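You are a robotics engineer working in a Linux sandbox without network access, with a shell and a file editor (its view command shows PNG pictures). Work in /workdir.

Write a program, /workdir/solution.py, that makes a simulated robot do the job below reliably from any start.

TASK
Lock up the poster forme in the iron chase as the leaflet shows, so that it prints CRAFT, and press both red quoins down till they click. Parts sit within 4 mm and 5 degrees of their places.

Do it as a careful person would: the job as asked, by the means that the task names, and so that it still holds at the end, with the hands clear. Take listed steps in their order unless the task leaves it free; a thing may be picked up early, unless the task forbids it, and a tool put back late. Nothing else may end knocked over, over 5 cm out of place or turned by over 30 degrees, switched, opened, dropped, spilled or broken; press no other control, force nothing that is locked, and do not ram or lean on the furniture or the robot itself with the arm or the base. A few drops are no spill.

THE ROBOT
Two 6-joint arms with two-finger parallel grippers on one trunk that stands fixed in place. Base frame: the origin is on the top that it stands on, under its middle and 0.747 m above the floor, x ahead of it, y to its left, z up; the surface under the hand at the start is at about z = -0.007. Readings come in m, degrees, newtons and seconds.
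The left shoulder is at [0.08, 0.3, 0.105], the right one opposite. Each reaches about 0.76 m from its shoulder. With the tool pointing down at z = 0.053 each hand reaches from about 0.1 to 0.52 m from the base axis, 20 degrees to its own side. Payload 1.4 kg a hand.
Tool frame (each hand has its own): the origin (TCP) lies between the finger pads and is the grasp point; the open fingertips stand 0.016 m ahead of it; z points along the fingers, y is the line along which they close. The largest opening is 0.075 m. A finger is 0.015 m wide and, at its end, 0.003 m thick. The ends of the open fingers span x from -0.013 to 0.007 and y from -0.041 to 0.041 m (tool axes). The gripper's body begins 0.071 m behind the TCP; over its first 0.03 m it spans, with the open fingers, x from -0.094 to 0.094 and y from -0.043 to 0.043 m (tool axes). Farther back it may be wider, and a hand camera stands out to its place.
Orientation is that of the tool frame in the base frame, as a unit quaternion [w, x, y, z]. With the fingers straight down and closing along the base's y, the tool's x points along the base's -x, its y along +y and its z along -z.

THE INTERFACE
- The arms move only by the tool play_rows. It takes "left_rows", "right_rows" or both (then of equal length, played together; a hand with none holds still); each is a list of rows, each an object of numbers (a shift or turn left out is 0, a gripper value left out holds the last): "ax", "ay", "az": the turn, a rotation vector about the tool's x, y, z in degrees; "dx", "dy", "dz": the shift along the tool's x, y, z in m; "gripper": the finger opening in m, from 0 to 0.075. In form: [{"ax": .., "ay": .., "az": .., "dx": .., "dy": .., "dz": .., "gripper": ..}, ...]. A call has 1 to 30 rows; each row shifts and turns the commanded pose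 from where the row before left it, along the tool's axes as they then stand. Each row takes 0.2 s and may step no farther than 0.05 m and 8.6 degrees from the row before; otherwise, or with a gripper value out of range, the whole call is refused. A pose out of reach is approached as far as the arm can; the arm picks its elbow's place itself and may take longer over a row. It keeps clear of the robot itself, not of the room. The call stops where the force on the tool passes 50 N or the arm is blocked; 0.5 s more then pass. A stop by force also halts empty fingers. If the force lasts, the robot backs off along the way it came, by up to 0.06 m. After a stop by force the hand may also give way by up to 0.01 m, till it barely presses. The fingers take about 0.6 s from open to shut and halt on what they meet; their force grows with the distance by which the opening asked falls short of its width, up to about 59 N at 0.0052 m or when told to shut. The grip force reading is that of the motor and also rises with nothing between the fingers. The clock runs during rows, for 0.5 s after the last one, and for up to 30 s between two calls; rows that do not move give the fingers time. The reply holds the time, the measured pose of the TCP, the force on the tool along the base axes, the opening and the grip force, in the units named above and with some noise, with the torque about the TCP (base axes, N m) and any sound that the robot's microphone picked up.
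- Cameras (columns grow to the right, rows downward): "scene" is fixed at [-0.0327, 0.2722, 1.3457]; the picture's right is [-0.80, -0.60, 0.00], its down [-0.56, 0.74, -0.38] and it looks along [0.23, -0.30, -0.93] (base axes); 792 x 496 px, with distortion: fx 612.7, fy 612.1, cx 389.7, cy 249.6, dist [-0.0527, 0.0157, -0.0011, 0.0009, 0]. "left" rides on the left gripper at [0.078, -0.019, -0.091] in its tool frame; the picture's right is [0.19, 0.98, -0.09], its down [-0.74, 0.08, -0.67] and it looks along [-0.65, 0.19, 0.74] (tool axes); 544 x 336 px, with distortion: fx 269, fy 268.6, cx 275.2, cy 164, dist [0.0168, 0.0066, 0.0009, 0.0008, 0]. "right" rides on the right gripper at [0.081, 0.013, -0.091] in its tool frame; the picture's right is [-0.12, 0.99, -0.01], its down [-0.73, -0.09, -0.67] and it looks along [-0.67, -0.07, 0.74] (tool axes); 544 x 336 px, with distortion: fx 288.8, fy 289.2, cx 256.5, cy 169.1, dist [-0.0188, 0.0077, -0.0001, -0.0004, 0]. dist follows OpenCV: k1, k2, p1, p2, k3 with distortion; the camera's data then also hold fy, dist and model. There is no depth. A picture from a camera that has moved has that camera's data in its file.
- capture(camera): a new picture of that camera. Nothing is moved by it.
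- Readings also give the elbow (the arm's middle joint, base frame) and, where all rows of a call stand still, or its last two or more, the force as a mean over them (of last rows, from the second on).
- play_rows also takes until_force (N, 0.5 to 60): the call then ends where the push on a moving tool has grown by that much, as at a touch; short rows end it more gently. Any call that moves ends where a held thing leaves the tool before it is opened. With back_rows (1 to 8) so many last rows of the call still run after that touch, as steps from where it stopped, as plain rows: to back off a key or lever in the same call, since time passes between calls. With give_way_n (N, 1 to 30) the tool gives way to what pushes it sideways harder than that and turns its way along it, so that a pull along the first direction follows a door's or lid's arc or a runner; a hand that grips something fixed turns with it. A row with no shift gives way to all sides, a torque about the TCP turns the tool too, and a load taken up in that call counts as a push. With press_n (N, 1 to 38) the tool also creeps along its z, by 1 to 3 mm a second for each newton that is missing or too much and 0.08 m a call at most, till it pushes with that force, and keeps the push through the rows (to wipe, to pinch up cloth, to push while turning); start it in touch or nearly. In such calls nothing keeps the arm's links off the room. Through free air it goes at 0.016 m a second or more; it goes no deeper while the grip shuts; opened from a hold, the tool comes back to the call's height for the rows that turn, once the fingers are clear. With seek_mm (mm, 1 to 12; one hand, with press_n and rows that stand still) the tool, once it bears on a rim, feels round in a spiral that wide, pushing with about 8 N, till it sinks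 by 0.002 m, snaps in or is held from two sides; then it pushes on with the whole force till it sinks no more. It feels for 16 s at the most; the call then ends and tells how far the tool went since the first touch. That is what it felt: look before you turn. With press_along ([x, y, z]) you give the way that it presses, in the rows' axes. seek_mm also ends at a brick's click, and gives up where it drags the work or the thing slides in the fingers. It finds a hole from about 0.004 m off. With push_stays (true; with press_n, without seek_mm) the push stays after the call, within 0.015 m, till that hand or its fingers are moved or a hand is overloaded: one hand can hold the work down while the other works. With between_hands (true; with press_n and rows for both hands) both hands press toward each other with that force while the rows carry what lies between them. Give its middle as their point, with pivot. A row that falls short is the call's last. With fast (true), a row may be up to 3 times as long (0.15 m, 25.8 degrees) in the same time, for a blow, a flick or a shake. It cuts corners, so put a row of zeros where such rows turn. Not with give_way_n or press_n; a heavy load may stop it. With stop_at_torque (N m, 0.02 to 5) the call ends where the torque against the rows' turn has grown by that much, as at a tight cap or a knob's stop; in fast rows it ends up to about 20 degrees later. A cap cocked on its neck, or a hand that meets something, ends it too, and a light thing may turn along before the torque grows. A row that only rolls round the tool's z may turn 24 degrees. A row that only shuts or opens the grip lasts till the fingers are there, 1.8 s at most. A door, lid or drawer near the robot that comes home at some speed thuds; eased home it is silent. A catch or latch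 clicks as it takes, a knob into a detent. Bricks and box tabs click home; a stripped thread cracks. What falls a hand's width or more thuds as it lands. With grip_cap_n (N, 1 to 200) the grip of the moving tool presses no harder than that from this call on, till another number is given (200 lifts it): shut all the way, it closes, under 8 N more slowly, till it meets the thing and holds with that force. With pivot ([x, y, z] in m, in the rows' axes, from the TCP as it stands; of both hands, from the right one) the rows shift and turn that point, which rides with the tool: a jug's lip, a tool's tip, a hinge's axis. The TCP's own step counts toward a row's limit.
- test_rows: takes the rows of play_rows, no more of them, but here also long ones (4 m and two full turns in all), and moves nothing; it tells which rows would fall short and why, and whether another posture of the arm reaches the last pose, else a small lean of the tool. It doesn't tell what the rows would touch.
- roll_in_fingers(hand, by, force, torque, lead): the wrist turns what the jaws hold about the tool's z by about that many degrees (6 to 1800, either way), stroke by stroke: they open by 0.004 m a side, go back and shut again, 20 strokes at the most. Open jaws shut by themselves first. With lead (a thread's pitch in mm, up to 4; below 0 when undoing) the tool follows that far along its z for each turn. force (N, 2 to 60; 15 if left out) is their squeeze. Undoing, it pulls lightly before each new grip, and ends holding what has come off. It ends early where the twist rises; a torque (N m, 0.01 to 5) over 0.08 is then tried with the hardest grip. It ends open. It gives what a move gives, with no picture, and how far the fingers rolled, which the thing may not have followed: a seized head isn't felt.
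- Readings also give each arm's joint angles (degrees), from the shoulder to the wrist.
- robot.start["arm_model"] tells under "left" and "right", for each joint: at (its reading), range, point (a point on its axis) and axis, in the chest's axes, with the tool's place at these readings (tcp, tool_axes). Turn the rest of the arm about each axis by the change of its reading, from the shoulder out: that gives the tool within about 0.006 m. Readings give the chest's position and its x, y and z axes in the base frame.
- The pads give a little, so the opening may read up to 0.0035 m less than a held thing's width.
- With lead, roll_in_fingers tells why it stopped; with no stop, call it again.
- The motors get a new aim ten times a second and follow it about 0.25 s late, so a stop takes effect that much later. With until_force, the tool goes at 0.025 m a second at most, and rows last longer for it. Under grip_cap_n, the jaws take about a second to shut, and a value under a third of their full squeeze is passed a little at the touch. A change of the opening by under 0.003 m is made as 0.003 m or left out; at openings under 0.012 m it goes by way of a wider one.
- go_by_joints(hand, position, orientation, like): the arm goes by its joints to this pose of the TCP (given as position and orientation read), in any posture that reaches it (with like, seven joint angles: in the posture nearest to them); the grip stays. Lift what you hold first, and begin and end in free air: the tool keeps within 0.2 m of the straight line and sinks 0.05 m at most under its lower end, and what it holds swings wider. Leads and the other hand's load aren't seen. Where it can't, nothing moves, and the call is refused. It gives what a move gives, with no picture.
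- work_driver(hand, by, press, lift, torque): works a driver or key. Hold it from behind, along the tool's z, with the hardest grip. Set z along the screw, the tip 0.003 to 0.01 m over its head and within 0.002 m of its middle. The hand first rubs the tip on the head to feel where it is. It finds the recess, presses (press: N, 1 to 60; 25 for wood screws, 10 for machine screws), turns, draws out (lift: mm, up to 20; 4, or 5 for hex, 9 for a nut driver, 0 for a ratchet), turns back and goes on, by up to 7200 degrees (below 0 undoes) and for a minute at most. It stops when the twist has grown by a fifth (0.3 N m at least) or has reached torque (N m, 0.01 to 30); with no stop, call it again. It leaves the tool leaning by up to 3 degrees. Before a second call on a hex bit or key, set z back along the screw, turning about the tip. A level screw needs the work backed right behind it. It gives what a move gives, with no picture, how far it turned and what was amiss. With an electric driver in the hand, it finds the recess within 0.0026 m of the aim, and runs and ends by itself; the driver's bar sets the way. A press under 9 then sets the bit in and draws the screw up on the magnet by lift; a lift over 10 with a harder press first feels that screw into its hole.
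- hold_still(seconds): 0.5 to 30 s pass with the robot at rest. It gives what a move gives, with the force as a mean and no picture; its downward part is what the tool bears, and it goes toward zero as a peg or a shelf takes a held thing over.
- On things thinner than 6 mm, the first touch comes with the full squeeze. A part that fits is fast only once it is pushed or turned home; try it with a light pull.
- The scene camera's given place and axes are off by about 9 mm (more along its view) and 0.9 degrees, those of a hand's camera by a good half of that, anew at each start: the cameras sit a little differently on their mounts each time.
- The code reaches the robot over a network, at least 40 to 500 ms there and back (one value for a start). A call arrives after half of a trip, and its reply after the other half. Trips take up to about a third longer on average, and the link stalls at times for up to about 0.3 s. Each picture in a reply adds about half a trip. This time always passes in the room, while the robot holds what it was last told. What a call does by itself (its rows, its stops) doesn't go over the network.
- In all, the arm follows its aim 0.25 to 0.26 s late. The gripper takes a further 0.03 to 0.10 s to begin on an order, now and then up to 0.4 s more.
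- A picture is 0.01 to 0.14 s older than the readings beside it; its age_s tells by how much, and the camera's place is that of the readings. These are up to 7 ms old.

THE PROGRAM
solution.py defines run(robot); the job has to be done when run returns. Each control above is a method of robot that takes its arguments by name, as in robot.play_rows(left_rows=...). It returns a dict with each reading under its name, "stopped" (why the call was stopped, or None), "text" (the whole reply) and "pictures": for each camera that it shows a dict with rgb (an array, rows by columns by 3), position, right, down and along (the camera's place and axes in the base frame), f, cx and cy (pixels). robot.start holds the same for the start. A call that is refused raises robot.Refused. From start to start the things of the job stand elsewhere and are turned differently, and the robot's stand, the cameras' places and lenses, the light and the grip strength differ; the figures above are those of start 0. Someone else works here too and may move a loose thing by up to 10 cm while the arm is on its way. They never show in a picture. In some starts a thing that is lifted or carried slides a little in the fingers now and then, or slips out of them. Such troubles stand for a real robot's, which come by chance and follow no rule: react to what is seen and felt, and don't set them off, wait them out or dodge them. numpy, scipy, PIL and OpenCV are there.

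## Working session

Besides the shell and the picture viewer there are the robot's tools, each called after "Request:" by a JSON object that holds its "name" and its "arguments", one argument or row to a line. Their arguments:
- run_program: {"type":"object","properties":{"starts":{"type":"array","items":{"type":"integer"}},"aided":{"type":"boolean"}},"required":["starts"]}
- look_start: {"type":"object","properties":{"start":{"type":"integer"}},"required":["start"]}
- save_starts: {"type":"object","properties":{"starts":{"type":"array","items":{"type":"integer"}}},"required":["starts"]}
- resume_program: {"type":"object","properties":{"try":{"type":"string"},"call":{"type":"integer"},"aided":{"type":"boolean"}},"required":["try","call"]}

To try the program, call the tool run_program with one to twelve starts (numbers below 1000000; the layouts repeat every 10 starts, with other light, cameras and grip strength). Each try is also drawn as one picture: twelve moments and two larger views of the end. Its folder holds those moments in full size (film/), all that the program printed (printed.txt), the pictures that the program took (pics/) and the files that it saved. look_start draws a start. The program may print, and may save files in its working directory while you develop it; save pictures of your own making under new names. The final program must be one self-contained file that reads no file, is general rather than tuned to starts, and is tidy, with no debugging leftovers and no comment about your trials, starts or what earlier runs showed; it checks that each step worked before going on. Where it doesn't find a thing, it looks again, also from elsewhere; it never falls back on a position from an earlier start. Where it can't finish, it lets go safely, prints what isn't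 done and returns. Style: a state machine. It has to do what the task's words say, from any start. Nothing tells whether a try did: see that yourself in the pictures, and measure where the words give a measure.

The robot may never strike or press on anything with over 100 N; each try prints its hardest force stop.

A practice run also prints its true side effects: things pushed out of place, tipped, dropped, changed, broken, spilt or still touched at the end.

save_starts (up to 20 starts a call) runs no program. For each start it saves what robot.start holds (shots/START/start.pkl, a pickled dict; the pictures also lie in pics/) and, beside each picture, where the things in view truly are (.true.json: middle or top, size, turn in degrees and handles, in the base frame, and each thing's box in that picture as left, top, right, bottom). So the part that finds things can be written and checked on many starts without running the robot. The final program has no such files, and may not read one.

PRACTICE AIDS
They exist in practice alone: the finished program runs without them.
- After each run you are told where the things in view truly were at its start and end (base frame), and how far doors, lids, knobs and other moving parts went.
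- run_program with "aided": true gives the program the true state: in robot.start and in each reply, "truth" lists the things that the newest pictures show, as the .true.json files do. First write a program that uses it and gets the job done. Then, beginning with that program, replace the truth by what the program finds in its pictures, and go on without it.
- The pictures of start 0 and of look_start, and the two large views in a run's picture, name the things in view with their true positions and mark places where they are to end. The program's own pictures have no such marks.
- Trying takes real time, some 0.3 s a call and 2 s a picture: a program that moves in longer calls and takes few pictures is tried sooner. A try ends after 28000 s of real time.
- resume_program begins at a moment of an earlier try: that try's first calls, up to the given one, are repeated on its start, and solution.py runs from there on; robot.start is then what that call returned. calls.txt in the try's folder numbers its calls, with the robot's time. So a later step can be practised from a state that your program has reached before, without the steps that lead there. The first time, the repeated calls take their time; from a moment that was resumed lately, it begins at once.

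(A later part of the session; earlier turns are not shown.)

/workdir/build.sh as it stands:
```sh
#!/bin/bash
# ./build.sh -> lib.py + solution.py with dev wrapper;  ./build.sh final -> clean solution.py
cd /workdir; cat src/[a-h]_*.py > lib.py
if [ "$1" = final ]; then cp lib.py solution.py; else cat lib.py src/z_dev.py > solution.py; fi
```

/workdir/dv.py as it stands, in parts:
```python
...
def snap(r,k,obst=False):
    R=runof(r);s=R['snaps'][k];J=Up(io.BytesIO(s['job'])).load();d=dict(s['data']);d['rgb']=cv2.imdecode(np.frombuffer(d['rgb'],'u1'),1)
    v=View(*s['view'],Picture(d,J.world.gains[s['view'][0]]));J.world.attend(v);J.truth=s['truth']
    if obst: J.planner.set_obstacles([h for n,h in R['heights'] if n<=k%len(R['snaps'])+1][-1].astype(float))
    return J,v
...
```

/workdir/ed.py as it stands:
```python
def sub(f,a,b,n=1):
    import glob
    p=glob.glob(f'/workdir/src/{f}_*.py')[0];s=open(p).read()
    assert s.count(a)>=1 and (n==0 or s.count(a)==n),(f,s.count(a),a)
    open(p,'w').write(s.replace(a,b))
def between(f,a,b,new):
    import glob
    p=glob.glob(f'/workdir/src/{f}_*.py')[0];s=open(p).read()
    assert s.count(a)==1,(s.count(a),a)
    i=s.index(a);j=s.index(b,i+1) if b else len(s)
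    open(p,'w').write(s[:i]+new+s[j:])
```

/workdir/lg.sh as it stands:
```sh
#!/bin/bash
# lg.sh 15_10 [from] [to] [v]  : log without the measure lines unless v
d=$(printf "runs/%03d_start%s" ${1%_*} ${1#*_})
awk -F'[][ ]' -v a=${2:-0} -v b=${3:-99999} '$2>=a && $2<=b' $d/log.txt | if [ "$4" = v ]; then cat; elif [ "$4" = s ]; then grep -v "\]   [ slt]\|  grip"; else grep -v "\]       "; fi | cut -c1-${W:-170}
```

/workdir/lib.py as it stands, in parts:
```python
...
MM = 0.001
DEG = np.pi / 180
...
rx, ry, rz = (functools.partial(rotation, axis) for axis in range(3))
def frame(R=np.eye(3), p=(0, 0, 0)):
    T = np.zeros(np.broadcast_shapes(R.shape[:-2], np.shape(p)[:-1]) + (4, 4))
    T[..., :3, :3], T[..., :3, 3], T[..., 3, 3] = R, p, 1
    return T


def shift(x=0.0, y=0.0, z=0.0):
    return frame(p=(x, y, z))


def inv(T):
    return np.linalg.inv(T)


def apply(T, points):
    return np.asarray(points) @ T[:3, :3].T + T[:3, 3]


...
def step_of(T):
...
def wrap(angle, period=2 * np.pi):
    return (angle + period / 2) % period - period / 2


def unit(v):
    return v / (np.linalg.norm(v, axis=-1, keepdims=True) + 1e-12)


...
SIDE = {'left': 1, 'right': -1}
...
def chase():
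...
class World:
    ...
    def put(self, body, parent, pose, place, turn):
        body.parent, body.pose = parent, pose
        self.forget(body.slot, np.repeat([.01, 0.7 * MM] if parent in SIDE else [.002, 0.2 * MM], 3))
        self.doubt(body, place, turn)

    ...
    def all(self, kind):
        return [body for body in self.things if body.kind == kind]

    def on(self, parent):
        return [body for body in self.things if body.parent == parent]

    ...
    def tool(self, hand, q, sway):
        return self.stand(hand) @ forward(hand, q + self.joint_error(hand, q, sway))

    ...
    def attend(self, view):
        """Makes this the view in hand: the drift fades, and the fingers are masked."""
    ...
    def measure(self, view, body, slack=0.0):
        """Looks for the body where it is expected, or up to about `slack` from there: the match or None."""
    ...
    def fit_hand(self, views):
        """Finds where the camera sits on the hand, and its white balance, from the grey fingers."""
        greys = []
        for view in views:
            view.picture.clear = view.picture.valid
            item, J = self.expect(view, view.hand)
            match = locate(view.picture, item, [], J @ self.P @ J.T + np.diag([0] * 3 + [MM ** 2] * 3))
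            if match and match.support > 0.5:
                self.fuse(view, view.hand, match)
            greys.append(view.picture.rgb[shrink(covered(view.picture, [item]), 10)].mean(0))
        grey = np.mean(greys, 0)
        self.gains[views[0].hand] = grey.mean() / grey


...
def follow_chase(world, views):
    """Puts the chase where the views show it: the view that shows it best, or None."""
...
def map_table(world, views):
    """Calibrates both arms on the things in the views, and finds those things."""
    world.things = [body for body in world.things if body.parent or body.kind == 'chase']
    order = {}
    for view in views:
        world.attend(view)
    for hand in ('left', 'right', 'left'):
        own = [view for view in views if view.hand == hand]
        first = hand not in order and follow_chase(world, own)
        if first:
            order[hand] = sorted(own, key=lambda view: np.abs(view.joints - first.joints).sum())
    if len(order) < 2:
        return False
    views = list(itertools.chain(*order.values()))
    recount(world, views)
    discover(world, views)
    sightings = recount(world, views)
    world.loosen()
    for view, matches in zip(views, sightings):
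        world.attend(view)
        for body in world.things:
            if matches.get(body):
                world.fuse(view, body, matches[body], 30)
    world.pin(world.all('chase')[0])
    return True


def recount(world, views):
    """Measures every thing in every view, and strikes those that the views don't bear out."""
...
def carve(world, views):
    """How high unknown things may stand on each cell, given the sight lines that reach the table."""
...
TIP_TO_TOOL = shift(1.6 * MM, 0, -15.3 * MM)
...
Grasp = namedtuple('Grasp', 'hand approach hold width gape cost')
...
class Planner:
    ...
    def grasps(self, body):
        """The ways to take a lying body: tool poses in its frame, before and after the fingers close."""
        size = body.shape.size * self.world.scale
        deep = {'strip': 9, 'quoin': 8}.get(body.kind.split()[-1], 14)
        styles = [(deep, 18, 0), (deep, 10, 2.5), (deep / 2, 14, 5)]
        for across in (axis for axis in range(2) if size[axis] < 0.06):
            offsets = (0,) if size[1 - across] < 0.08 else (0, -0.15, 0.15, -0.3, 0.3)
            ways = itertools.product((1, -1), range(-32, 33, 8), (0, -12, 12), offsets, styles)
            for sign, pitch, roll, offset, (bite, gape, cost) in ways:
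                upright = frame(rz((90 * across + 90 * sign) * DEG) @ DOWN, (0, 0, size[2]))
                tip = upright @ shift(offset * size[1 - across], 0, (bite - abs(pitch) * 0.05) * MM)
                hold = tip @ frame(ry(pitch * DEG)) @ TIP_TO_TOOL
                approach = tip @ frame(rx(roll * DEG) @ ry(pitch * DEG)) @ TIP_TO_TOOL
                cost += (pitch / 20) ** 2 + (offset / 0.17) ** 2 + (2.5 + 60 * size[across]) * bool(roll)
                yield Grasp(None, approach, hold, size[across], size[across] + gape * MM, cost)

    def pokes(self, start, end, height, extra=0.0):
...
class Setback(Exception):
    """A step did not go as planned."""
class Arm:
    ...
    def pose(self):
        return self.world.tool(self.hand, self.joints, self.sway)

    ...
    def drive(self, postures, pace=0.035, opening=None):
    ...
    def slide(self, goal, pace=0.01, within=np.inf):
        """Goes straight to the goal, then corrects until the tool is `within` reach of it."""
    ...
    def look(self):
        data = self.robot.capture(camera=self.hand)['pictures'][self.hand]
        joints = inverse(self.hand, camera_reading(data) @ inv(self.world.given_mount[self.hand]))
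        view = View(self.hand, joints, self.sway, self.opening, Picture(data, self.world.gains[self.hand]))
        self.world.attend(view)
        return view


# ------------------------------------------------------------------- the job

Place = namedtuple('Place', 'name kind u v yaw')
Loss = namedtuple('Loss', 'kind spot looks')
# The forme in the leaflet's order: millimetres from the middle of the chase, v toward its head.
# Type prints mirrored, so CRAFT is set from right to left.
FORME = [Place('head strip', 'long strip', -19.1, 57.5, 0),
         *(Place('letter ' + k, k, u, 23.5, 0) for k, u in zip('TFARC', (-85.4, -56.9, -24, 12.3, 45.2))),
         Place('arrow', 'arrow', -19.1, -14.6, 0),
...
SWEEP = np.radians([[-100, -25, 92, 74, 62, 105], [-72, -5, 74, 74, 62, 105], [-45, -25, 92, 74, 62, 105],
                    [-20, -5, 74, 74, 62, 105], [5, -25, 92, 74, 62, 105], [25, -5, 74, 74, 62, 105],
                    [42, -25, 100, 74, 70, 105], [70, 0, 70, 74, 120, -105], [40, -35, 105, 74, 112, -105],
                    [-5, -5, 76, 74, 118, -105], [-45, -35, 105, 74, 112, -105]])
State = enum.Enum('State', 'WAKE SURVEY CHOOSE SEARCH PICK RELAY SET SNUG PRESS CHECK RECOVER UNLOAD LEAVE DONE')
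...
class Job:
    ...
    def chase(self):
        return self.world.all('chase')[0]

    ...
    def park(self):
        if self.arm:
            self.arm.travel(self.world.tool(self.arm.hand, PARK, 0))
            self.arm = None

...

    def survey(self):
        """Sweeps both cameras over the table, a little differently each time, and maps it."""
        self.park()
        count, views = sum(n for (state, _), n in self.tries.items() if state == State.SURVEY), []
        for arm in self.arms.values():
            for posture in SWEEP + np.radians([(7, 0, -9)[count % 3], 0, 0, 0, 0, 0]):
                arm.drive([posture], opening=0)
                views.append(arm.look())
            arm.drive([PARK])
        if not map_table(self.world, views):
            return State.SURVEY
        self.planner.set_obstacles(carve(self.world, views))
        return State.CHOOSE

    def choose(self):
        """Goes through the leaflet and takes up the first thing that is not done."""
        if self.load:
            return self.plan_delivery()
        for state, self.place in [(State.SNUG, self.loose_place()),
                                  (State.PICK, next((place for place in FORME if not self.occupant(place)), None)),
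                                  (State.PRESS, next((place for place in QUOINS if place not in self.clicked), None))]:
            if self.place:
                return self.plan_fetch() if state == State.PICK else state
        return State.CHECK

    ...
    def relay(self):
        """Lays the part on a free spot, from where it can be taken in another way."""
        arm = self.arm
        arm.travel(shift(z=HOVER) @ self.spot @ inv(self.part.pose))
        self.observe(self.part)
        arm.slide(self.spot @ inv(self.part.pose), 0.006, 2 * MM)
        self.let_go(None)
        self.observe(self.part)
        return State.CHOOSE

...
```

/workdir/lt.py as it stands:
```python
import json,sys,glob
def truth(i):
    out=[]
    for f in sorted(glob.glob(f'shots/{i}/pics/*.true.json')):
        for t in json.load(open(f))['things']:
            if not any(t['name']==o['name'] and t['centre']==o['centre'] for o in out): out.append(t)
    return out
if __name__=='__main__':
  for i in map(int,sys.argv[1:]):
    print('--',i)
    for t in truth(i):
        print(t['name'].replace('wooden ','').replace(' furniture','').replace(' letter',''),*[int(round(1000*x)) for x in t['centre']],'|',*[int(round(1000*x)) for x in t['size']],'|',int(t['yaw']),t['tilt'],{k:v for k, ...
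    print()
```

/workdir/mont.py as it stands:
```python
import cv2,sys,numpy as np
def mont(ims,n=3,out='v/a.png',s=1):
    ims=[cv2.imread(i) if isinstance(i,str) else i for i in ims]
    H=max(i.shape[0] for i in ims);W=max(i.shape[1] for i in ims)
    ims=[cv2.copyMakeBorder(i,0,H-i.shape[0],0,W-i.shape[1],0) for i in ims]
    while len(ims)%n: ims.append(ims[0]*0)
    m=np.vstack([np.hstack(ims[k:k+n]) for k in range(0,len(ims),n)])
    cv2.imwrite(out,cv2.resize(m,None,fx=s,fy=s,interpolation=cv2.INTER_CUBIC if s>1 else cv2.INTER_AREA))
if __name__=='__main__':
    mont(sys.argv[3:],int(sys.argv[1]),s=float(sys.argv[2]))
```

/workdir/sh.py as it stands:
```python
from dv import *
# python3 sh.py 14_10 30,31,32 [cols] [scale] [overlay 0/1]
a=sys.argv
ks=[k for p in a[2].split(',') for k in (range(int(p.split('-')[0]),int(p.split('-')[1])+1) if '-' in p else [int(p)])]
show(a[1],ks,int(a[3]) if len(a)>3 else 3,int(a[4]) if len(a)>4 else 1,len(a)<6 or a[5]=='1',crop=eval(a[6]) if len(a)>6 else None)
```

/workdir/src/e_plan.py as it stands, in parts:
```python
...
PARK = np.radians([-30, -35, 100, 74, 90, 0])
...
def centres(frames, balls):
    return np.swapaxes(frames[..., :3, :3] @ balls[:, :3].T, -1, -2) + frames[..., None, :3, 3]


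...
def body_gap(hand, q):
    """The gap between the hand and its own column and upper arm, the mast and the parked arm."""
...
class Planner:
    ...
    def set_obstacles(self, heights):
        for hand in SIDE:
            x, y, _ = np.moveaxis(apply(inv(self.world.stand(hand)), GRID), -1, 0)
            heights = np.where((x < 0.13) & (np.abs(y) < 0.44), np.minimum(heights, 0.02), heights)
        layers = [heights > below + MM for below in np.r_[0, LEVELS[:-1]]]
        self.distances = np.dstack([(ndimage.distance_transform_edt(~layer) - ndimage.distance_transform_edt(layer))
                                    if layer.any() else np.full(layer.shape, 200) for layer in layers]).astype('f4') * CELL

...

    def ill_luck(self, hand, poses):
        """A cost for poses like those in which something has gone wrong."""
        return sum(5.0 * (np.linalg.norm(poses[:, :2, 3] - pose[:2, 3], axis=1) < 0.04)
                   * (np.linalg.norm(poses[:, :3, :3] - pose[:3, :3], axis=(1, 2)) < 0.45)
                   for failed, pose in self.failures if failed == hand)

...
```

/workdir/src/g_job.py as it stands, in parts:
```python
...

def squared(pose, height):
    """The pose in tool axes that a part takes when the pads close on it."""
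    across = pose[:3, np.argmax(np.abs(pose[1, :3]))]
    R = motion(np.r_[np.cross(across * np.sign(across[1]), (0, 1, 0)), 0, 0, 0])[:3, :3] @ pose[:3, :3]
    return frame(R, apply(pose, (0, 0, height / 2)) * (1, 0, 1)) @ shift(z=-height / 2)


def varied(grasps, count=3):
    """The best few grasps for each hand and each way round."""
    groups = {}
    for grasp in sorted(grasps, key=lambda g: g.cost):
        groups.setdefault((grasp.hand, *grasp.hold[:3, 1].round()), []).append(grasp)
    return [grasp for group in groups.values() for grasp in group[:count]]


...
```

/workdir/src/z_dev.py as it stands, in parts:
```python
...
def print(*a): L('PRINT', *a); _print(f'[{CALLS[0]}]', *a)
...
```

```bash
cd /workdir && export OMP_NUM_THREADS=1 OPENBLAS_NUM_THREADS=1; ls runs | tail -12; cat runs/019_start19/printed.txt | head -20; ./lg.sh 19_19 0 70 v | grep -v "play\|capture" | head -40
```

```text
018_start14
018_start15
018_start16
018_start17
018_start18
018_start19
019_start14
019_start15
019_start16
019_start17
019_start18
019_start19
[218] Not done: the head strip is not set, the letter T is not set, the letter F is not set, the letter A is not set, the letter R is not set, the letter C is not set, the arrow is not set, the foot strip is not set, the side strip is not set, the side quoin is not set, the foot quoin is not set, the side quoin has not clicked, the foot quoin has not clicked
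calls 218 looks 96 t 465 cpu 56 scale 0.931 clicked 0
[2 2s] WAKE  cpu 0
[5 11s]   grip (75.0 75.0)
[6 11s]   look #0 left (295.8 165.1 343.1) <4.9 -25.0 92.3 74.0 62.6 104.4>
[7 13s]   grip (50.0 49.9)
[8 13s]   look #1 left (295.8 164.8 343.4) <4.9 -24.9 92.2 74.1 62.5 104.6>
[9 15s]   grip (25.0 25.1)
[10 15s]   look #2 left (295.4 164.5 343.6) <5.0 -25.0 92.2 74.1 62.6 105.1>
[11 17s]   grip (0.0 0.0)
[12 17s]   look #3 left (295.1 164.2 343.7) <5.0 -25.1 92.3 74.0 62.4 104.9>
[16 31s]   grip (75.0 75.0)
[17 31s]   look #4 right (295.3 -165.8 342.1) <4.7 -25.0 92.4 74.2 62.6 104.4>
[18 33s]   grip (50.0 49.9)
[19 33s]   look #5 right (295.1 -165.3 342.8) <4.8 -25.1 92.3 74.2 62.5 104.7>
[20 35s]   grip (25.0 25.1)
[21 35s]   look #6 right (295.0 -164.8 343.0) <4.9 -25.1 92.4 74.1 62.4 104.8>
[22 37s]   grip (0.0 0.0)
[23 37s]   look #7 right (295.0 -164.8 343.1) <4.9 -25.1 92.4 74.0 62.5 105.0>
[24 43s] SURVEY  cpu 1
[26 49s]   look #8 left (131.4 561.8 343.5) <-99.7 -25.1 92.3 73.9 62.6 104.5>
[28 52s]   look #9 left (270.4 582.0 356.8) <-72.2 -5.5 74.6 74.0 62.5 105.4>
[30 55s]   look #10 left (314.7 391.9 346.1) <-45.2 -25.1 92.0 74.2 61.8 105.0>
[32 58s]   look #11 left (414.2 308.8 356.9) <-20.3 -5.4 74.7 73.3 62.4 105.5>
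[34 60s]   look #12 left (296.8 164.0 347.6) <4.9 -24.5 91.2 74.3 62.2 105.4>
[36 63s]   look #13 left (315.3 55.3 357.9) <24.9 -5.2 74.1 73.8 62.5 105.3>
[38 66s]   look #14 left (183.2 59.5 286.9) <41.6 -24.5 99.7 74.1 69.5 105.2>
[41 75s]   look #15 left (293.2 10.3 354.4) <69.8 -0.2 70.2 74.5 119.5 -104.3>
[43 78s]   look #16 left (288.6 242.5 296.8) <39.7 -34.9 104.8 74.1 112.0 -105.3>
[45 82s]   look #17 left (383.5 442.0 345.1) <-4.7 -5.2 76.4 73.7 117.8 -105.3>
[47 85s]   look #18 left (142.0 523.6 299.2) <-44.3 -34.6 104.6 73.4 112.4 -104.9>
[50 97s]   look #19 right (131.4 -561.8 342.3) <-99.8 -25.2 92.7 73.8 62.4 104.8>
[52 100s]   look #20 right (270.4 -581.9 355.0) <-72.3 -5.7 75.1 73.7 62.4 105.3>
[54 103s]   look #21 right (315.8 -392.3 347.3) <-45.0 -24.7 91.5 74.3 62.1 105.1>
[56 105s]   look #22 right (412.6 -307.9 356.6) <-20.2 -5.5 74.7 73.7 62.5 105.4>
[58 108s]   look #23 right (297.7 -164.5 346.6) <4.9 -24.6 91.5 74.0 62.3 105.3>
[60 111s]   look #24 right (315.0 -56.0 357.4) <24.8 -5.3 74.4 73.8 62.4 105.2>
[62 113s]   look #25 right (182.7 -58.9 287.3) <42.0 -24.5 99.6 73.9 69.8 105.3>
[65 123s]   look #26 right (293.8 -10.0 353.2) <69.7 -0.3 70.6 74.1 119.4 -104.5>
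[67 126s]   look #27 right (288.7 -241.5 297.1) <40.0 -34.9 104.9 73.9 112.2 -105.2>
[69 130s]   look #28 right (382.9 -441.6 344.0) <-4.7 -5.3 76.6 73.7 117.5 -105.1>
```

```bash
cd /workdir && export OMP_NUM_THREADS=1 OPENBLAS_NUM_THREADS=1; grep "=>" runs/019_start19/log.txt | cut -c1-600; python3 t11.py 19_19; python3 sh.py 19_19 10-16,23-27 4 1 0; python3 lt.py 9
```

```text
[72 138s]   => scale 0.9458 [('chase', '(234.3 183.0)')]
[122 247s]   => scale 0.9546 [('chase', '(219.8 181.4)')]
[170 356s]   => scale 0.9351 [('chase', '(213.1 168.5)')]
[218 465s]   => scale 0.9305 [('chase', '(205.1 174.8)')]
19_19 False 12 s 0.946  missing ['long strip', 'short strip', 'long quoin', 'short quoin', 'arrow', 'T', 'F', 'A', 'R', 'C', 'E', 'K'] []
-- 9
iron chase 230 178 3 | 219 156 15 | -78 0 ; t 284 481 7 | 27 47 22 | 37 0 ; f 390 325 7 | 26 47 22 | -104 0 ; a 445 267 7 | 35 47 22 | -28 0 ; r 369 153 7 | 32 47 22 | 97 0 ; arrow block 349 -30 7 | 150 24 22 | -41 0 ; long strip 127 -36 3 | 150 16 15 | -159 0 ; long strip 337 -133 3 | 150 16 15 | -71 0 ; short strip 201 -159 3 | 102 16 15 | 43 0 ; long wedge quoin 292 363 6 | 93 19 20 | -139 0 ; short wedge quoin 377 518 6 | 19 52 20 | -143 0 ; k 441 408 7 | 35 49 22 | -88 0 ; e 355 457 7 | 25 50 23 | -109 0 ; oil can 602 469 89 | 186 78 186 | 42 0 {'handles': [[0.67, 0.53, 0.055]]}; poster forme leaflet 607 33 128 | 420 193 265 | -93 0 ; developer tank 88 614 61 | 120 120 130 | 125 0 ; 
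```

View /workdir/v/a.png

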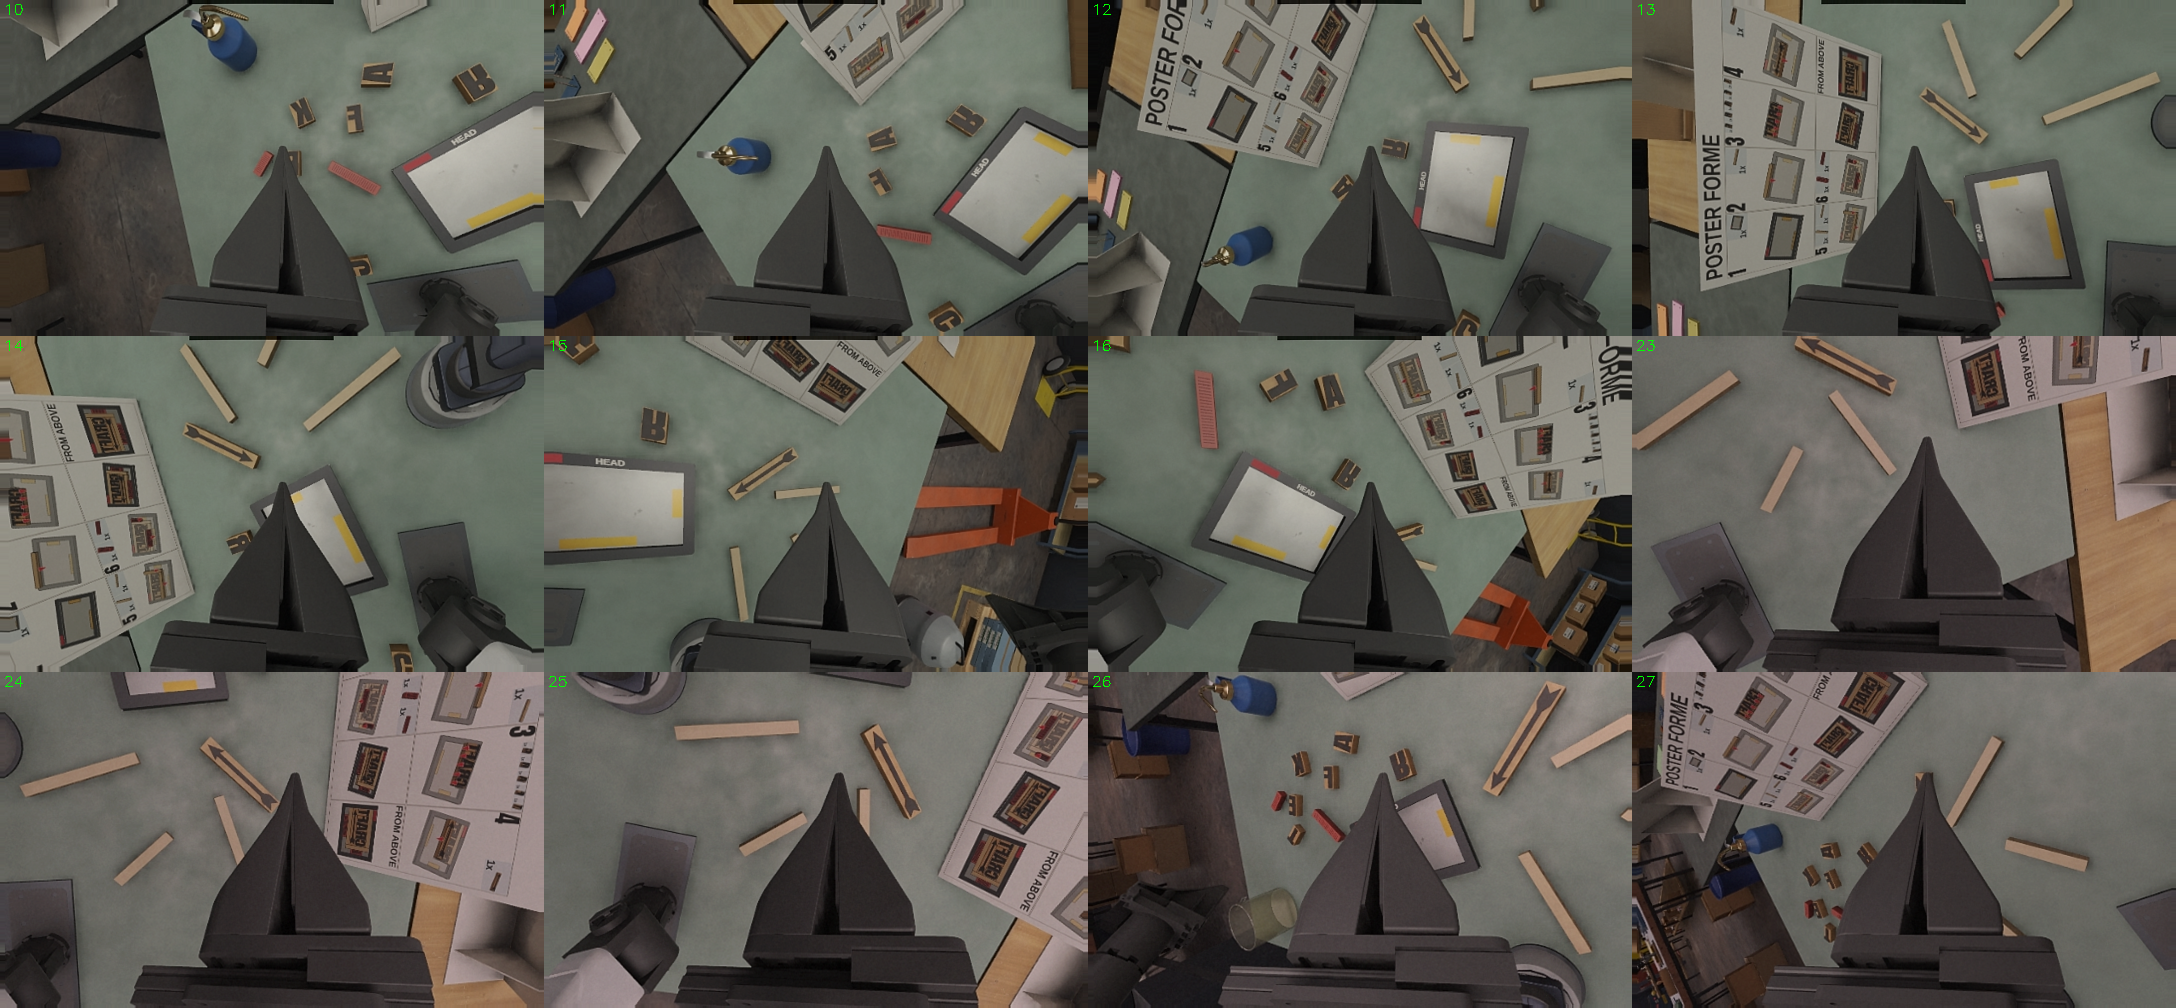

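```bash
cd /workdir && export OMP_NUM_THREADS=1 OPENBLAS_NUM_THREADS=1; for s in 14 15 16 17 18; do echo "-- $s"; cat runs/019_start$s/printed.txt | cut -c1-120 | head -8; done; W=150 ./lg.sh 19_18 205 245 v | grep -v "NONE sight 0.[0-5]" | head -90
```

```text
-- 14
[164] SET: the left hand is held up
[470] PICK: the short strip is not where it was
[588] SET: the left hand is held up
[606] RELAY: the left hand is held up
[624] RELAY: the left hand is held up
[635] RELAY: the left hand is held up
[646] RELAY: the left hand is held up
[665] RELAY: the left hand is held up
-- 15
[336] PICK: the C is not where it was
[594] The forme is locked up.
calls 596 looks 125 t 1002 cpu 102 scale 1.037 clicked 2
-- 16
[557] The forme is locked up.
calls 560 looks 119 t 995 cpu 96 scale 0.972 clicked 2
-- 17
[125] SET: the left arm stopped: stopped in row 8 (left hand): the held thing left the tool; the commanded pose is now t
[125] RECOVER: the T is not where it was
[539] The forme is locked up.
calls 541 looks 120 t 968 cpu 95 scale 0.951 clicked 2
-- 18
[207] PICK: the A is not where it was
[227] SET: the A has shifted in the fingers
[588] The forme is locked up.
calls 590 looks 123 t 1150 cpu 107 scale 0.999 clicked 2
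[206 427s]   travel left (429.4 209.0 68.8) err (1.6 0.4 2.3)
[207 427s]   look #54 left (431.2 209.6 70.8) <14.5 17.4 99.1 43.6 98.0 19.2>
[207 427s]       A  NONE sight 1.00
[207 427s] PRINT PICK: the A is not where it was
[207 427s] RECOVER letter A cpu 69
[207 427s] SEARCH letter A cpu 69
[210 434s]   travel left (434.3 272.1 163.1) err (1.0 0.4 -0.8)
[211 434s]   look #55 left (435.3 272.6 162.2) <-15.1 12.1 97.5 62.9 55.0 106.5>
[211 434s]       chase  sup 0.98 n 384 mis 0.00 res 0.27 d (0.3 -0.5 -0.6) <-0.1 0.1 -0.1>
[211 434s]       R  sup 0.98 n 172 mis 0.05 res 0.36 d (0.1 -0.7 0.1) <-0.1 -0.0 0.1>
[211 434s]       short quoin  sup 1.00 n 76 mis 0.00 res 0.25 d (-0.1 -0.1 0.0) <-0.0 0.0 -0.1>
[211 434s]       arrow  sup 1.00 n 137 mis 0.05 res 0.19 d (0.1 -0.0 0.3) <-0.0 -0.1 -0.0>
[211 434s]       long strip in sup 0.97 n 151 mis 0.02 res 0.21 d (-0.2 0.1 0.0) <-0.0 0.0 -0.0>
[211 434s]       F in sup 0.98 n 121 mis 0.04 res 0.22 d (-0.1 0.1 -0.0) <-0.0 0.0 0.1>
[211 434s]       T in sup 1.00 n 138 mis 0.03 res 0.20 d (-0.0 -0.0 0.0) <-0.0 0.0 0.1>
[211 434s]   => scale 0.9977 [('chase', '(258.4 111.3)'), ('R', '(244.2 259.1)'), ('short quoin', '(363.5 254.9)'), ('short strip', '(170.3 -218.4)'),
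[213 434s] PICK letter A cpu 74
[213 434s]   grasp left w 50.7 cost 5.6 tilt 12 at (452.8 140.2 -0.0) 
[216 452s]   travel left (449.5 141.5 69.2) err (-0.5 -1.1 -0.3)
[217 452s]   look #56 left (449.0 140.7 69.2) <29.0 33.8 76.1 63.4 95.2 -58.7>
[217 452s]       A  sup 0.99 n 348 mis 0.06 res 0.22 d (-0.7 -0.9 1.2) <-0.2 0.2 0.0>
[217 452s]       long strip in sup 1.00 n 27 mis 0.01 res 0.16 d (0.2 -0.0 -0.0) <-0.0 -0.0 -0.1>
[217 452s]       T in sup 0.99 n 137 mis 0.05 res 0.17 d (-0.2 0.2 -0.1) <0.0 0.0 0.1>
[218 455s]   slide n=1 miss 1.3/3.0 (-0.3 -0.6 1.1) z (44.2) F [-1.4, 0.5, 0.8]
[219 455s]   look #57 left (449.5 140.9 45.5) <29.0 34.3 80.6 57.8 95.2 -58.9>
[219 455s]       A  sup 0.99 n 357 mis 0.06 res 0.23 d (0.5 -0.5 0.3) <-0.0 0.0 -0.0>
[219 455s]       T in sup 0.98 n 71 mis 0.04 res 0.16 d (-0.5 -0.1 -0.0) <0.0 0.0 0.2>
[220 458s]   slide n=1 miss 0.7/1.5 (-0.5 -0.3 0.1) z (24.2) F [0.4, 0.2, -0.4]
[221 459s]   grip (0.0 52.2)
[222 462s]   slide n=1 miss 3.1/inf (0.0 -0.3 -3.1) z (68.5) F [-0.7, 0.3, -0.8]
[222 462s] SET letter A cpu 76
[224 467s]   travel left (275.7 98.4 74.1) err (-0.5 1.4 -1.2)
[225 467s]   look #58 left (275.9 99.5 73.5) <36.3 17.2 98.1 68.2 88.8 32.4>
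[225 467s]       A held NONE sight 0.71
[225 467s]       chase  sup 0.98 n 249 mis 0.00 res 0.26 d (0.0 -0.1 0.2) <0.0 -0.1 -0.1>
[225 467s]       R  sup 0.91 n 195 mis 0.07 res 0.34 d (-0.5 0.4 0.1) <0.0 0.1 -0.0>
[225 467s]       short quoin  sup 0.98 n 117 mis 0.01 res 0.25 d (-0.0 0.2 -0.6) <0.1 0.1 -0.0>
[225 467s]       arrow  sup 1.00 n 292 mis 0.06 res 0.16 d (0.5 -0.1 0.6) <-0.1 -0.0 0.1>
[225 467s]       long strip in sup 0.89 n 154 mis 0.00 res 0.21 d (0.0 -0.0 -0.0) <-0.0 0.0 -0.0>
[225 467s]       long quoin  sup 1.00 n 31 mis 0.01 res 0.31 d (-0.1 0.1 0.2) <0.0 -0.0 0.0>
[225 467s]       F in NONE sight 0.72
[225 467s]       T in sup 1.00 n 57 mis 0.17 res 0.28 d (0.0 0.1 -0.0) <-0.0 0.0 -0.0>
[226 470s]   slide n=1 miss 1.7/2.0 (0.5 -0.1 -1.6) z (56.4) F [-0.6, -0.5, 0.8]
[227 470s]   look #59 left (276.0 98.3 54.8) <36.4 18.1 101.1 63.9 88.6 32.7>
[227 470s]       A held NONE sight 0.70
[227 470s]       chase  sup 0.99 n 260 mis 0.01 res 0.25 d (0.2 0.1 -0.1) <-0.0 -0.1 0.1>
[227 470s]       R  sup 0.98 n 130 mis 0.07 res 0.31 d (-0.1 0.0 0.0) <-0.0 0.0 -0.0>
[227 470s]       short quoin  sup 0.93 n 121 mis 0.00 res 0.24 d (-0.0 0.0 -0.1) <0.0 0.0 -0.0>
[227 470s]       arrow  sup 0.99 n 190 mis 0.06 res 0.16 d (0.3 -0.0 0.3) <-0.1 -0.0 0.1>
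[227 470s]       long strip in sup 0.93 n 137 mis 0.01 res 0.22 d (-0.0 -0.0 -0.1) <-0.0 0.0 0.0>
[227 470s]       F in sup 0.95 n 23 mis 0.17 res 0.50 d (-0.2 0.0 0.1) <0.0 0.0 0.1>
[227 470s]       T in sup 0.98 n 130 mis 0.04 res 0.32 d (0.1 0.1 -0.1) <0.0 -0.0 -0.0>
[227 470s] PRINT SET: the A has shifted in the fingers
[227 470s] RECOVER letter A cpu 77
[228 474s]   slide n=1 miss 1.6/inf (1.0 -1.2 0.3) z (99.8) F [0.5, 0.1, -0.9]
[229 474s] RELAY letter A cpu 79
[231 482s]   travel left (155.0 -23.7 69.8) err (0.3 -0.6 -0.7)
[232 482s]   look #60 left (155.6 -24.1 69.1) <73.0 25.8 86.5 70.2 88.0 -19.0>
[232 482s]       A held NONE sight 0.70
[232 482s]       short strip  sup 1.00 n 156 mis 0.04 res 0.14 d (-1.2 -0.0 0.4) <-0.0 0.1 -0.1>
[232 482s]       arrow  sup 1.00 n 255 mis 0.04 res 0.18 d (-0.1 0.1 -0.3) <-0.0 0.1 0.0>
[232 482s]       long strip  sup 1.00 n 194 mis 0.02 res 0.13 d (-0.1 -0.0 -0.2) <0.0 -0.0 0.0>
[234 488s]   slide n=2 miss 4.1/2.0 (-0.6 0.7 4.0) z (24.8) F [0.2, -1.2, 6.5]
[235 490s]   grip (54.7 55.0)
[236 492s]   slide n=1 miss 2.5/inf (2.1 0.0 -1.2) z (66.0) F [-0.5, 0.7, -1.0]
[237 492s]   look #61 left (157.2 -24.4 64.8) <72.5 26.3 86.7 69.7 87.9 -18.7>
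[237 492s]       A  sup 0.99 n 323 mis 0.06 res 0.25 d (0.6 -1.6 0.2) <-0.0 0.1 -0.3>
[237 492s]       short strip  sup 1.00 n 156 mis 0.04 res 0.19 d (-0.8 0.5 -0.4) <0.0 -0.0 -0.1>
[237 492s]       arrow  sup 1.00 n 255 mis 0.04 res 0.20 d (-0.1 -0.2 -0.2) <-0.0 0.0 0.0>
[237 492s]       long strip  sup 1.00 n 198 mis 0.02 res 0.13 d (-0.1 -0.1 -0.1) <-0.0 -0.0 0.0>
[239 492s] PICK letter A cpu 80
[239 492s]   grasp left w 37.8 cost 0.0 tilt 0 at (156.6 -23.7 0.1) 
[241 499s]   travel left (158.2 -23.7 69.6) err (-0.1 -0.7 0.9)
[242 499s]   look #62 left (157.5 -24.9 70.4) <77.7 14.2 101.9 66.2 87.7 -104.5>
[242 499s]       A  sup 0.99 n 289 mis 0.05 res 0.22 d (1.2 0.9 0.3) <0.1 0.0 -0.1>
[242 499s]       short strip  sup 1.00 n 121 mis 0.05 res 0.16 d (-0.6 0.6 -0.8) <0.0 -0.1 -0.1>
[243 502s]   slide n=1 miss 2.5/3.0 (-1.1 1.2 -1.9) z (44.7) F [0.1, 0.6, -0.2]
[244 502s]   look #63 left (156.6 -21.6 42.8) <78.0 15.7 106.6 60.8 88.0 -104.8>
[244 502s]       A  sup 1.00 n 299 mis 0.06 res 0.21 d (0.1 0.6 0.3) <0.0 0.0 -0.0>
```

```bash
cd /workdir && export OMP_NUM_THREADS=1 OPENBLAS_NUM_THREADS=1; cp -r src src_019; grep -h "grasp " runs/019_start1[4-8]/log.txt | awk '{print $4,$6,$8,$10}' | tr '\n' ';'; echo; W=110 ./lg.sh 19_14 130 166 | grep "look\|grip\|grasp"; W=110 ./lg.sh 19_14 565 600 | grep "look\|grip\|grasp"
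cat > t13.py <<'E'
from dv import *
for r,k0,ks in eval(sys.argv[1]):
    J0,_=snap(r,k0);ap=J0.grasp.approach
    for k in ks:
        J,v=snap(r,k);W=J.world;b=W.on(v.hand)[0]
        W.put(b,v.hand,inv(ap),1.5*MM,0.01)
        W.P[b.slot,b.slot][:3,:3]+=np.eye(3)*0.07**2
        m=W.measure(v,b,12*MM)
        print(r,k,v.opening,m and (round(m.support,2),round(m.residue,2)),(step_of(b.pose@ap)/np.repeat([DEG,MM],3)).round(1))
E
```

```text
left 15.9 0.0 0;left 47.6 6.1 20;left 27.4 0.0 0;left 47.7 0.2 8;left 35.6 0.2 0;left 32.4 0.1 0;left 47.6 0.0 0;right 23.8 3.7 24;left 15.9 0.2 8;right 15.9 2.9 16;right 15.9 8.8 20;left 52.5 0.2 8;left 18.8 4.7 14;right 17.6 0.0 0;right 30.3 2.4 24;left 52.7 0.6 16;left 39.4 3.1 16;left 35.8 2.7 24;right 52.7 0.0 0;right 52.7 0.0 0;right 26.3 3.3 8;right 26.3 0.0 0;right 17.6 1.1 8;right 17.6 0.1 0;right 58.0 0.2 8;right 20.7 2.5 8;right 16.5 0.0 0;left 28.3 0.1 0;right 49.3 4.5 16;right 26.8 0.0 0;left 36.8 1.1 16;right 49.4 0.1 0;left 49.4 2.6 32;right 24.7 1.1 0;right 16.5 0.2 8;right 16.5 0.2 8;right 54.5 0.1 0;right 19.4 1.4 8;left 16.3 0.0 0;left 27.8 0.0 0;left 48.3 0.0 0;left 48.3 0.6 16;left 48.2 4.1 32;left 32.8 1.5 16;left 48.2 0.2 8;left 24.1 0.0 0;left 16.1 0.9 16;right 16.2 2.1 16;left 53.2 0.0 0;left 19.0 1.5 16;right 17.0 0.0 0;left 29.1 2.1 8;left 27.6 0.0 0;left 37.8 4.5 24;left 50.7 5.6 12;left 37.8 0.0 0;left 34.4 0.0 0;left 50.7 7.5 24;right 25.4 0.5 0;right 17.0 0.6 8;left 17.0 4.6 24;left 20.0 0.2 0;left 20.0 0.0 0;
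[132 230s]   grasp left w 47.6 cost 6.1 tilt 20 at (175.8 262.0 -0.0) 
[135 234s]   look #39 left (181.7 261.4 70.0) <13.4 -3.0 127.8 76.7 93.8 32.7>
[137 236s]   look #40 left (178.6 262.8 42.1) <13.5 -0.5 133.0 69.4 93.9 32.5>
[139 240s]   grip (0.0 49.7)
[143 247s]   look #41 left (324.6 231.0 71.7) <-3.0 -3.4 126.2 56.9 74.9 102.1>
[145 249s]   look #42 left (329.3 231.2 56.9) <-3.1 0.5 126.2 54.8 75.0 100.0>
[154 261s]   look #43 left (328.4 230.6 32.4) <-3.1 3.4 129.6 49.1 74.6 99.4>
[566 865s]   grip (56.5 56.2)
[568 867s]   look #118 left (361.2 73.7 78.5) <39.8 23.0 87.4 62.6 83.9 -34.7>
[570 867s]   grasp left w 18.8 cost 4.7 tilt 14 at (487.6 180.2 -0.3) 
[573 870s]   look #119 left (485.3 184.2 73.7) <21.9 30.0 80.1 56.0 94.0 -42.4>
[575 872s]   look #120 left (483.5 182.5 47.4) <22.5 30.9 84.9 50.4 94.1 -42.1>
[577 876s]   grip (0.0 20.0)
[581 881s]   look #121 left (279.8 157.7 80.3) <38.0 -0.2 115.4 60.0 85.3 -37.3>
[583 884s]   look #122 left (279.7 157.2 45.4) <38.0 2.2 121.2 52.0 85.1 -36.8>
[593 898s]   look #123 left (206.3 150.6 65.7) <49.7 -10.6 128.0 56.0 87.5 -15.3>
```

```bash
cd /workdir && export OMP_NUM_THREADS=1 OPENBLAS_NUM_THREADS=1; ls src_019 t13.py; python3 t13.py "[('19_14',40,[41,42,43]),('19_14',120,[121,122,123,124]),('19_18',57,[58,59,60])]"
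```

```text
t13.py

src_019:
a_geo.py
b_shapes.py
c_vision.py
d_world.py
dev.py
e_plan.py
f_arm.py
g_job.py
kin.py
z_dev.py
19_14 41 0.0495 (np.float32(0.98), np.float32(0.19)) [-0.1 -0.1 -1.  -0.1 -0.3  0.7]
19_14 42 0.0495 (np.float32(1.0), np.float32(0.2)) [-0.2 -0.1 -0.9 -0.1 -0.3  0.6]
19_14 43 0.0494 (np.float32(1.0), np.float32(0.19)) [-0.3 -0.  -0.7 -0.2 -0.3  0.7]
19_14 121 0.0198 (np.float32(0.98), np.float32(0.28)) [-0.2 -0.4  0.6  1.4 -0.2 -0. ]
19_14 122 0.0198 (np.float32(0.99), np.float32(0.3)) [ 0.1 -0.2  0.6  1.4 -0.3 -0.4]
19_14 123 0.0194 (np.float32(1.0), np.float32(0.29)) [-2.2 -0.1  0.8  1.3 -0.6  0.3]
19_14 124 0.0189 (np.float32(1.0), np.float32(0.31)) [-4.5 -0.8  1.2  1.6 -1.4  0.3]
19_18 58 0.052 (np.float32(0.96), np.float32(0.22)) [-0.4  0.1  0.   0.2 -0.6 -0.2]
19_18 59 0.052 (np.float32(0.97), np.float32(0.22)) [-0.5  0.1 -0.   0.4 -0.5 -0.5]
19_18 60 0.052 (np.float32(0.95), np.float32(0.22)) [-1.2  0.2 -0.3  0.3 -0.9 -0.3]
```

```bash
cd /workdir && export OMP_NUM_THREADS=1 OPENBLAS_NUM_THREADS=1; cat ed.py
python3 - <<'E'
from ed import *
sub('e','''        """The ways to take a lying body: tool poses in its frame, before and after the fingers close."""''',
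'''        """The ways to take a lying body, as tool poses in its frame."""''')
sub('e','''                tip = upright @ shift(offset * size[1 - across], 0, (bite - abs(pitch) * 0.05) * MM)
                hold = tip @ frame(ry(pitch * DEG)) @ TIP_TO_TOOL
                approach = tip @ frame(rx(roll * DEG) @ ry(pitch * DEG)) @ TIP_TO_TOOL
                cost += (pitch / 20) ** 2 + (offset / 0.17) ** 2 + (2.5 + 60 * size[across]) * bool(roll)
                yield Grasp(None, approach, hold, size[across], size[across] + gape * MM, cost)
''','''                half = shift(z=(bite - abs(pitch) * 0.05) / 2 * MM)
                tip = upright @ shift(offset * size[1 - across]) @ half @ frame(rx(roll * DEG)) @ half
                hold = tip @ frame(ry(pitch * DEG)) @ TIP_TO_TOOL
                width = size[across] + bite * MM * abs(roll) * DEG
                cost += (pitch / 20) ** 2 + (offset / 0.17) ** 2 + (2.5 + 60 * size[across]) * bool(roll)
                yield Grasp(None, hold, hold, width, width + gape * MM, cost)
''')
between('g','def squared(','def varied(','''def squared(pose, height):
    """The pose in tool axes that a part takes when the pads close on it: centred, and turned to face them."""
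    pose = pose @ frame(rz(wrap(np.arctan2(pose[1, 1], pose[1, 0]), np.pi / 2)))
    return shift(y=-apply(pose, (0, 0, height - 5 * MM))[1]) @ pose


''')
E
sed -n '/def squared/,/def run/p' src/g_job.py
```

```text
def sub(f,a,b,n=1):
    import glob
    p=glob.glob(f'/workdir/src/{f}_*.py')[0];s=open(p).read()
    assert s.count(a)>=1 and (n==0 or s.count(a)==n),(f,s.count(a),a)
    open(p,'w').write(s.replace(a,b))
def between(f,a,b,new):
    import glob
    p=glob.glob(f'/workdir/src/{f}_*.py')[0];s=open(p).read()
    assert s.count(a)==1,(s.count(a),a)
    i=s.index(a);j=s.index(b,i+1) if b else len(s)
    open(p,'w').write(s[:i]+new+s[j:])
def squared(pose, height):
    """The pose in tool axes that a part takes when the pads close on it: centred, and turned to face them."""
    pose = pose @ frame(rz(wrap(np.arctan2(pose[1, 1], pose[1, 0]), np.pi / 2)))
    return shift(y=-apply(pose, (0, 0, height - 5 * MM))[1]) @ pose


def varied(grasps, count=3):
    """The best few grasps for each hand and each way round."""
    groups = {}
    for grasp in sorted(grasps, key=lambda g: g.cost):
        groups.setdefault((grasp.hand, *grasp.hold[:3, 1].round()), []).append(grasp)
    return [grasp for group in groups.values() for grasp in group[:count]]


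def run(robot):
```

```bash
cd /workdir && export OMP_NUM_THREADS=1 OPENBLAS_NUM_THREADS=1; grep -c "def vantage" src/e_plan.py; python3 - <<'E'
from ed import *
sub('e','''    def ill_luck(self''','''    def vantage(self, hand, spot, aside):
        """The posture, high above all things, in which the hand's camera has the spot that far aside of the fingers."""
        ways = itertools.product(range(-70, 71, 10), [0], [70], [74], range(60, 121, 10), range(-105, 106, 15))
        postures = np.radians(list(ways))
        postures = postures[body_gap(hand, postures) > 30 * MM]
        cameras = self.world.tool(hand, postures, 0) @ self.world.mount[hand].pose
        sight = centres(inv(cameras), spot[None])[:, 0]
        miss = np.linalg.norm(unit(sight) - unit(np.array([aside, -0.15, 1])), axis=1)
        return postures[np.argmin(miss + np.linalg.norm(sight, axis=1))]

    def ill_luck(self''')
sub('f','''        self.world.attend(view)
        return view
''','''        self.world.attend(view)
        return view

    def sweep(self, postures):
        """Takes a picture in each of these high postures, and parks."""
        views = []
        for posture in postures:
            self.drive([posture], opening=0)
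            views.append(self.look())
        self.drive([PARK])
        return views
''')
between('g','    def survey(self):','    def choose(self):','''    def survey(self):
        """Sweeps both cameras over the table and the chase, a little differently each time, and maps it."""
        self.park()
        world, count = self.world, sum(n for (state, _), n in self.tries.items() if state == State.SURVEY)
        postures = SWEEP + np.radians([(7, 0, -9)[count % 3], 0, 0, 0, 0, 0])
        views = [view for arm in self.arms.values() for view in arm.sweep(postures)]
        if not follow_chase(world, views):
            raise Setback('the chase is not in sight')
        for hand, arm in self.arms.items():
            views += arm.sweep([self.planner.vantage(hand, self.chase.pose[:3, 3], 0.48 * (-1) ** count)])
        if not map_table(world, views):
            raise Setback('only one hand has found the chase')
        self.planner.set_obstacles(carve(world, views))
        return State.CHOOSE

''')
between('d','''    order = {}
    for view in views:''','''    recount(world, views)
    discover''','''    for view in views:
        world.attend(view)
    firsts = {hand: follow_chase(world, [view for view in views if view.hand == hand]) for hand in SIDE}
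    if not all(firsts.values()):
        return False
    views = sorted(views, key=lambda view: (view.hand, np.abs(view.joints - firsts[view.hand].joints).sum()))
''')
sub('g','''        arm.slide(self.spot @ inv(self.part.pose), 0.006, 2 * MM)
''','''        arm.slide(shift(z=8 * MM) @ self.spot @ inv(self.part.pose), within=2 * MM)
        arm.slide(self.spot @ inv(self.part.pose), 0.004)
''')
E
./build.sh; python3 - <<'E'
from dv import *
J,v=snap('19_19',30)
W=J.world
for h in SIDE:
  for a in (.48,-.48):
    q=J.planner.vantage(h,J.chase.pose[:3,3],a);C=W.tool(h,q,0)@W.mount[h].pose;s=apply(inv(C),J.chase.pose[:3,3])
    print(h,np.degrees(q),s/s[2],s[2],W.tool(h,q,0)[:3,3])
print(body_gap('left',SWEEP))
E
```

```text
0
left [ 40.   0.  70.  74.  90. 105.] [0.758 0.071 1.   ] 0.3683617363987165 [0.328 0.025 0.323]
left [  40.    0.   70.   74.  100. -105.] [-0.882 -0.079  1.   ] 0.33869980903815206 [0.395 0.116 0.335]
right [ 70.   0.  70.  74. 120. -60.] [ 0.563 -0.122  1.   ] 0.4412756478035291 [ 0.282 -0.031  0.335]
right [70.  0. 70. 74. 60. 30.] [-0.467 -0.263  1.   ] 0.43360954688471376 [0.074 0.036 0.319]
[0.16  0.162 0.16  0.162 0.16  0.162 0.129 0.135 0.12  0.161 0.12 ]
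```

```bash
cd /workdir && export OMP_NUM_THREADS=1 OPENBLAS_NUM_THREADS=1; python3 - <<'E'
from ed import *
sub('e','''        ways = itertools.product(range(-70, 71, 10), [0], [70], [74], range(60, 121, 10), range(-105, 106, 15))
        postures = np.radians(list(ways))
''','''        ways = itertools.product(range(-70, 71, 10), [(0, 70), (-30, 97)], range(60, 121, 10), range(-105, 106, 15))
        postures = np.radians([(turn, *fold, 74, lean, spin) for turn, fold, lean, spin in ways])
''')
sub('e','body_gap(hand, postures) > 30 * MM','body_gap(hand, postures) > 0.08')
E
./build.sh; python3 - <<'E'
from dv import *
for r in ('19_19','19_15','19_16'):
 J,v=snap(r,30)
 W=J.world
 for h in SIDE:
  for a in (.48,-.48):
    q=J.planner.vantage(h,J.chase.pose[:3,3],a);C=W.tool(h,q,0)@W.mount[h].pose;s=apply(inv(C),J.chase.pose[:3,3])
    print(h,np.degrees(q),s/s[2],round(s[2],2),W.tool(h,q,0)[:3,3],body_gap(h,np.linspace(PARK,q,20)).min().round(3))
E
```

```text
left [ 40. -30.  97.  74.  90. 105.] [ 0.493 -0.109  1.   ] 0.38 [0.229 0.109 0.31 ] 0.077
left [  40.  -30.   97.   74.  100. -105.] [-0.516 -0.146  1.   ] 0.37 [0.295 0.201 0.322] 0.077
right [ 70.   0.  70.  74. 120. -60.] [ 0.563 -0.122  1.   ] 0.44 [ 0.282 -0.031  0.335] 0.078
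right [60.  0. 70. 74. 60. 45.] [-0.273 -0.323  1.   ] 0.45 [0.126 0.035 0.327] 0.078
left [60.  0. 70. 74. 60. 30.] [ 0.525 -0.211  1.   ] 0.43 [ 0.123 -0.026  0.326] 0.078
left [ 50.   0.  70.  74. 110. -60.] [-0.495 -0.073  1.   ] 0.47 [0.339 0.103 0.32 ] 0.078
right [  40.  -30.   97.   74.  110. -105.] [ 0.473 -0.161  1.   ] 0.39 [ 0.297 -0.217  0.328] 0.077
right [ 60. -30.  97.  74. 110.  90.] [-0.48  -0.148  1.   ] 0.39 [ 0.188 -0.089  0.304] 0.077
left [60.  0. 70. 74. 60. 30.] [ 0.402 -0.166  1.   ] 0.44 [ 0.134 -0.033  0.312] 0.078
left [ 60.   0.  70.  74. 110. -45.] [-0.513 -0.143  1.   ] 0.43 [0.299 0.054 0.32 ] 0.078
right [  20.  -30.   97.   74.  100. -105.] [ 0.486 -0.14   1.   ] 0.4 [ 0.307 -0.273  0.332] 0.077
right [ 50. -30.  97.  74. 110. 105.] [-0.476 -0.171  1.   ] 0.39 [ 0.223 -0.105  0.322] 0.077
```

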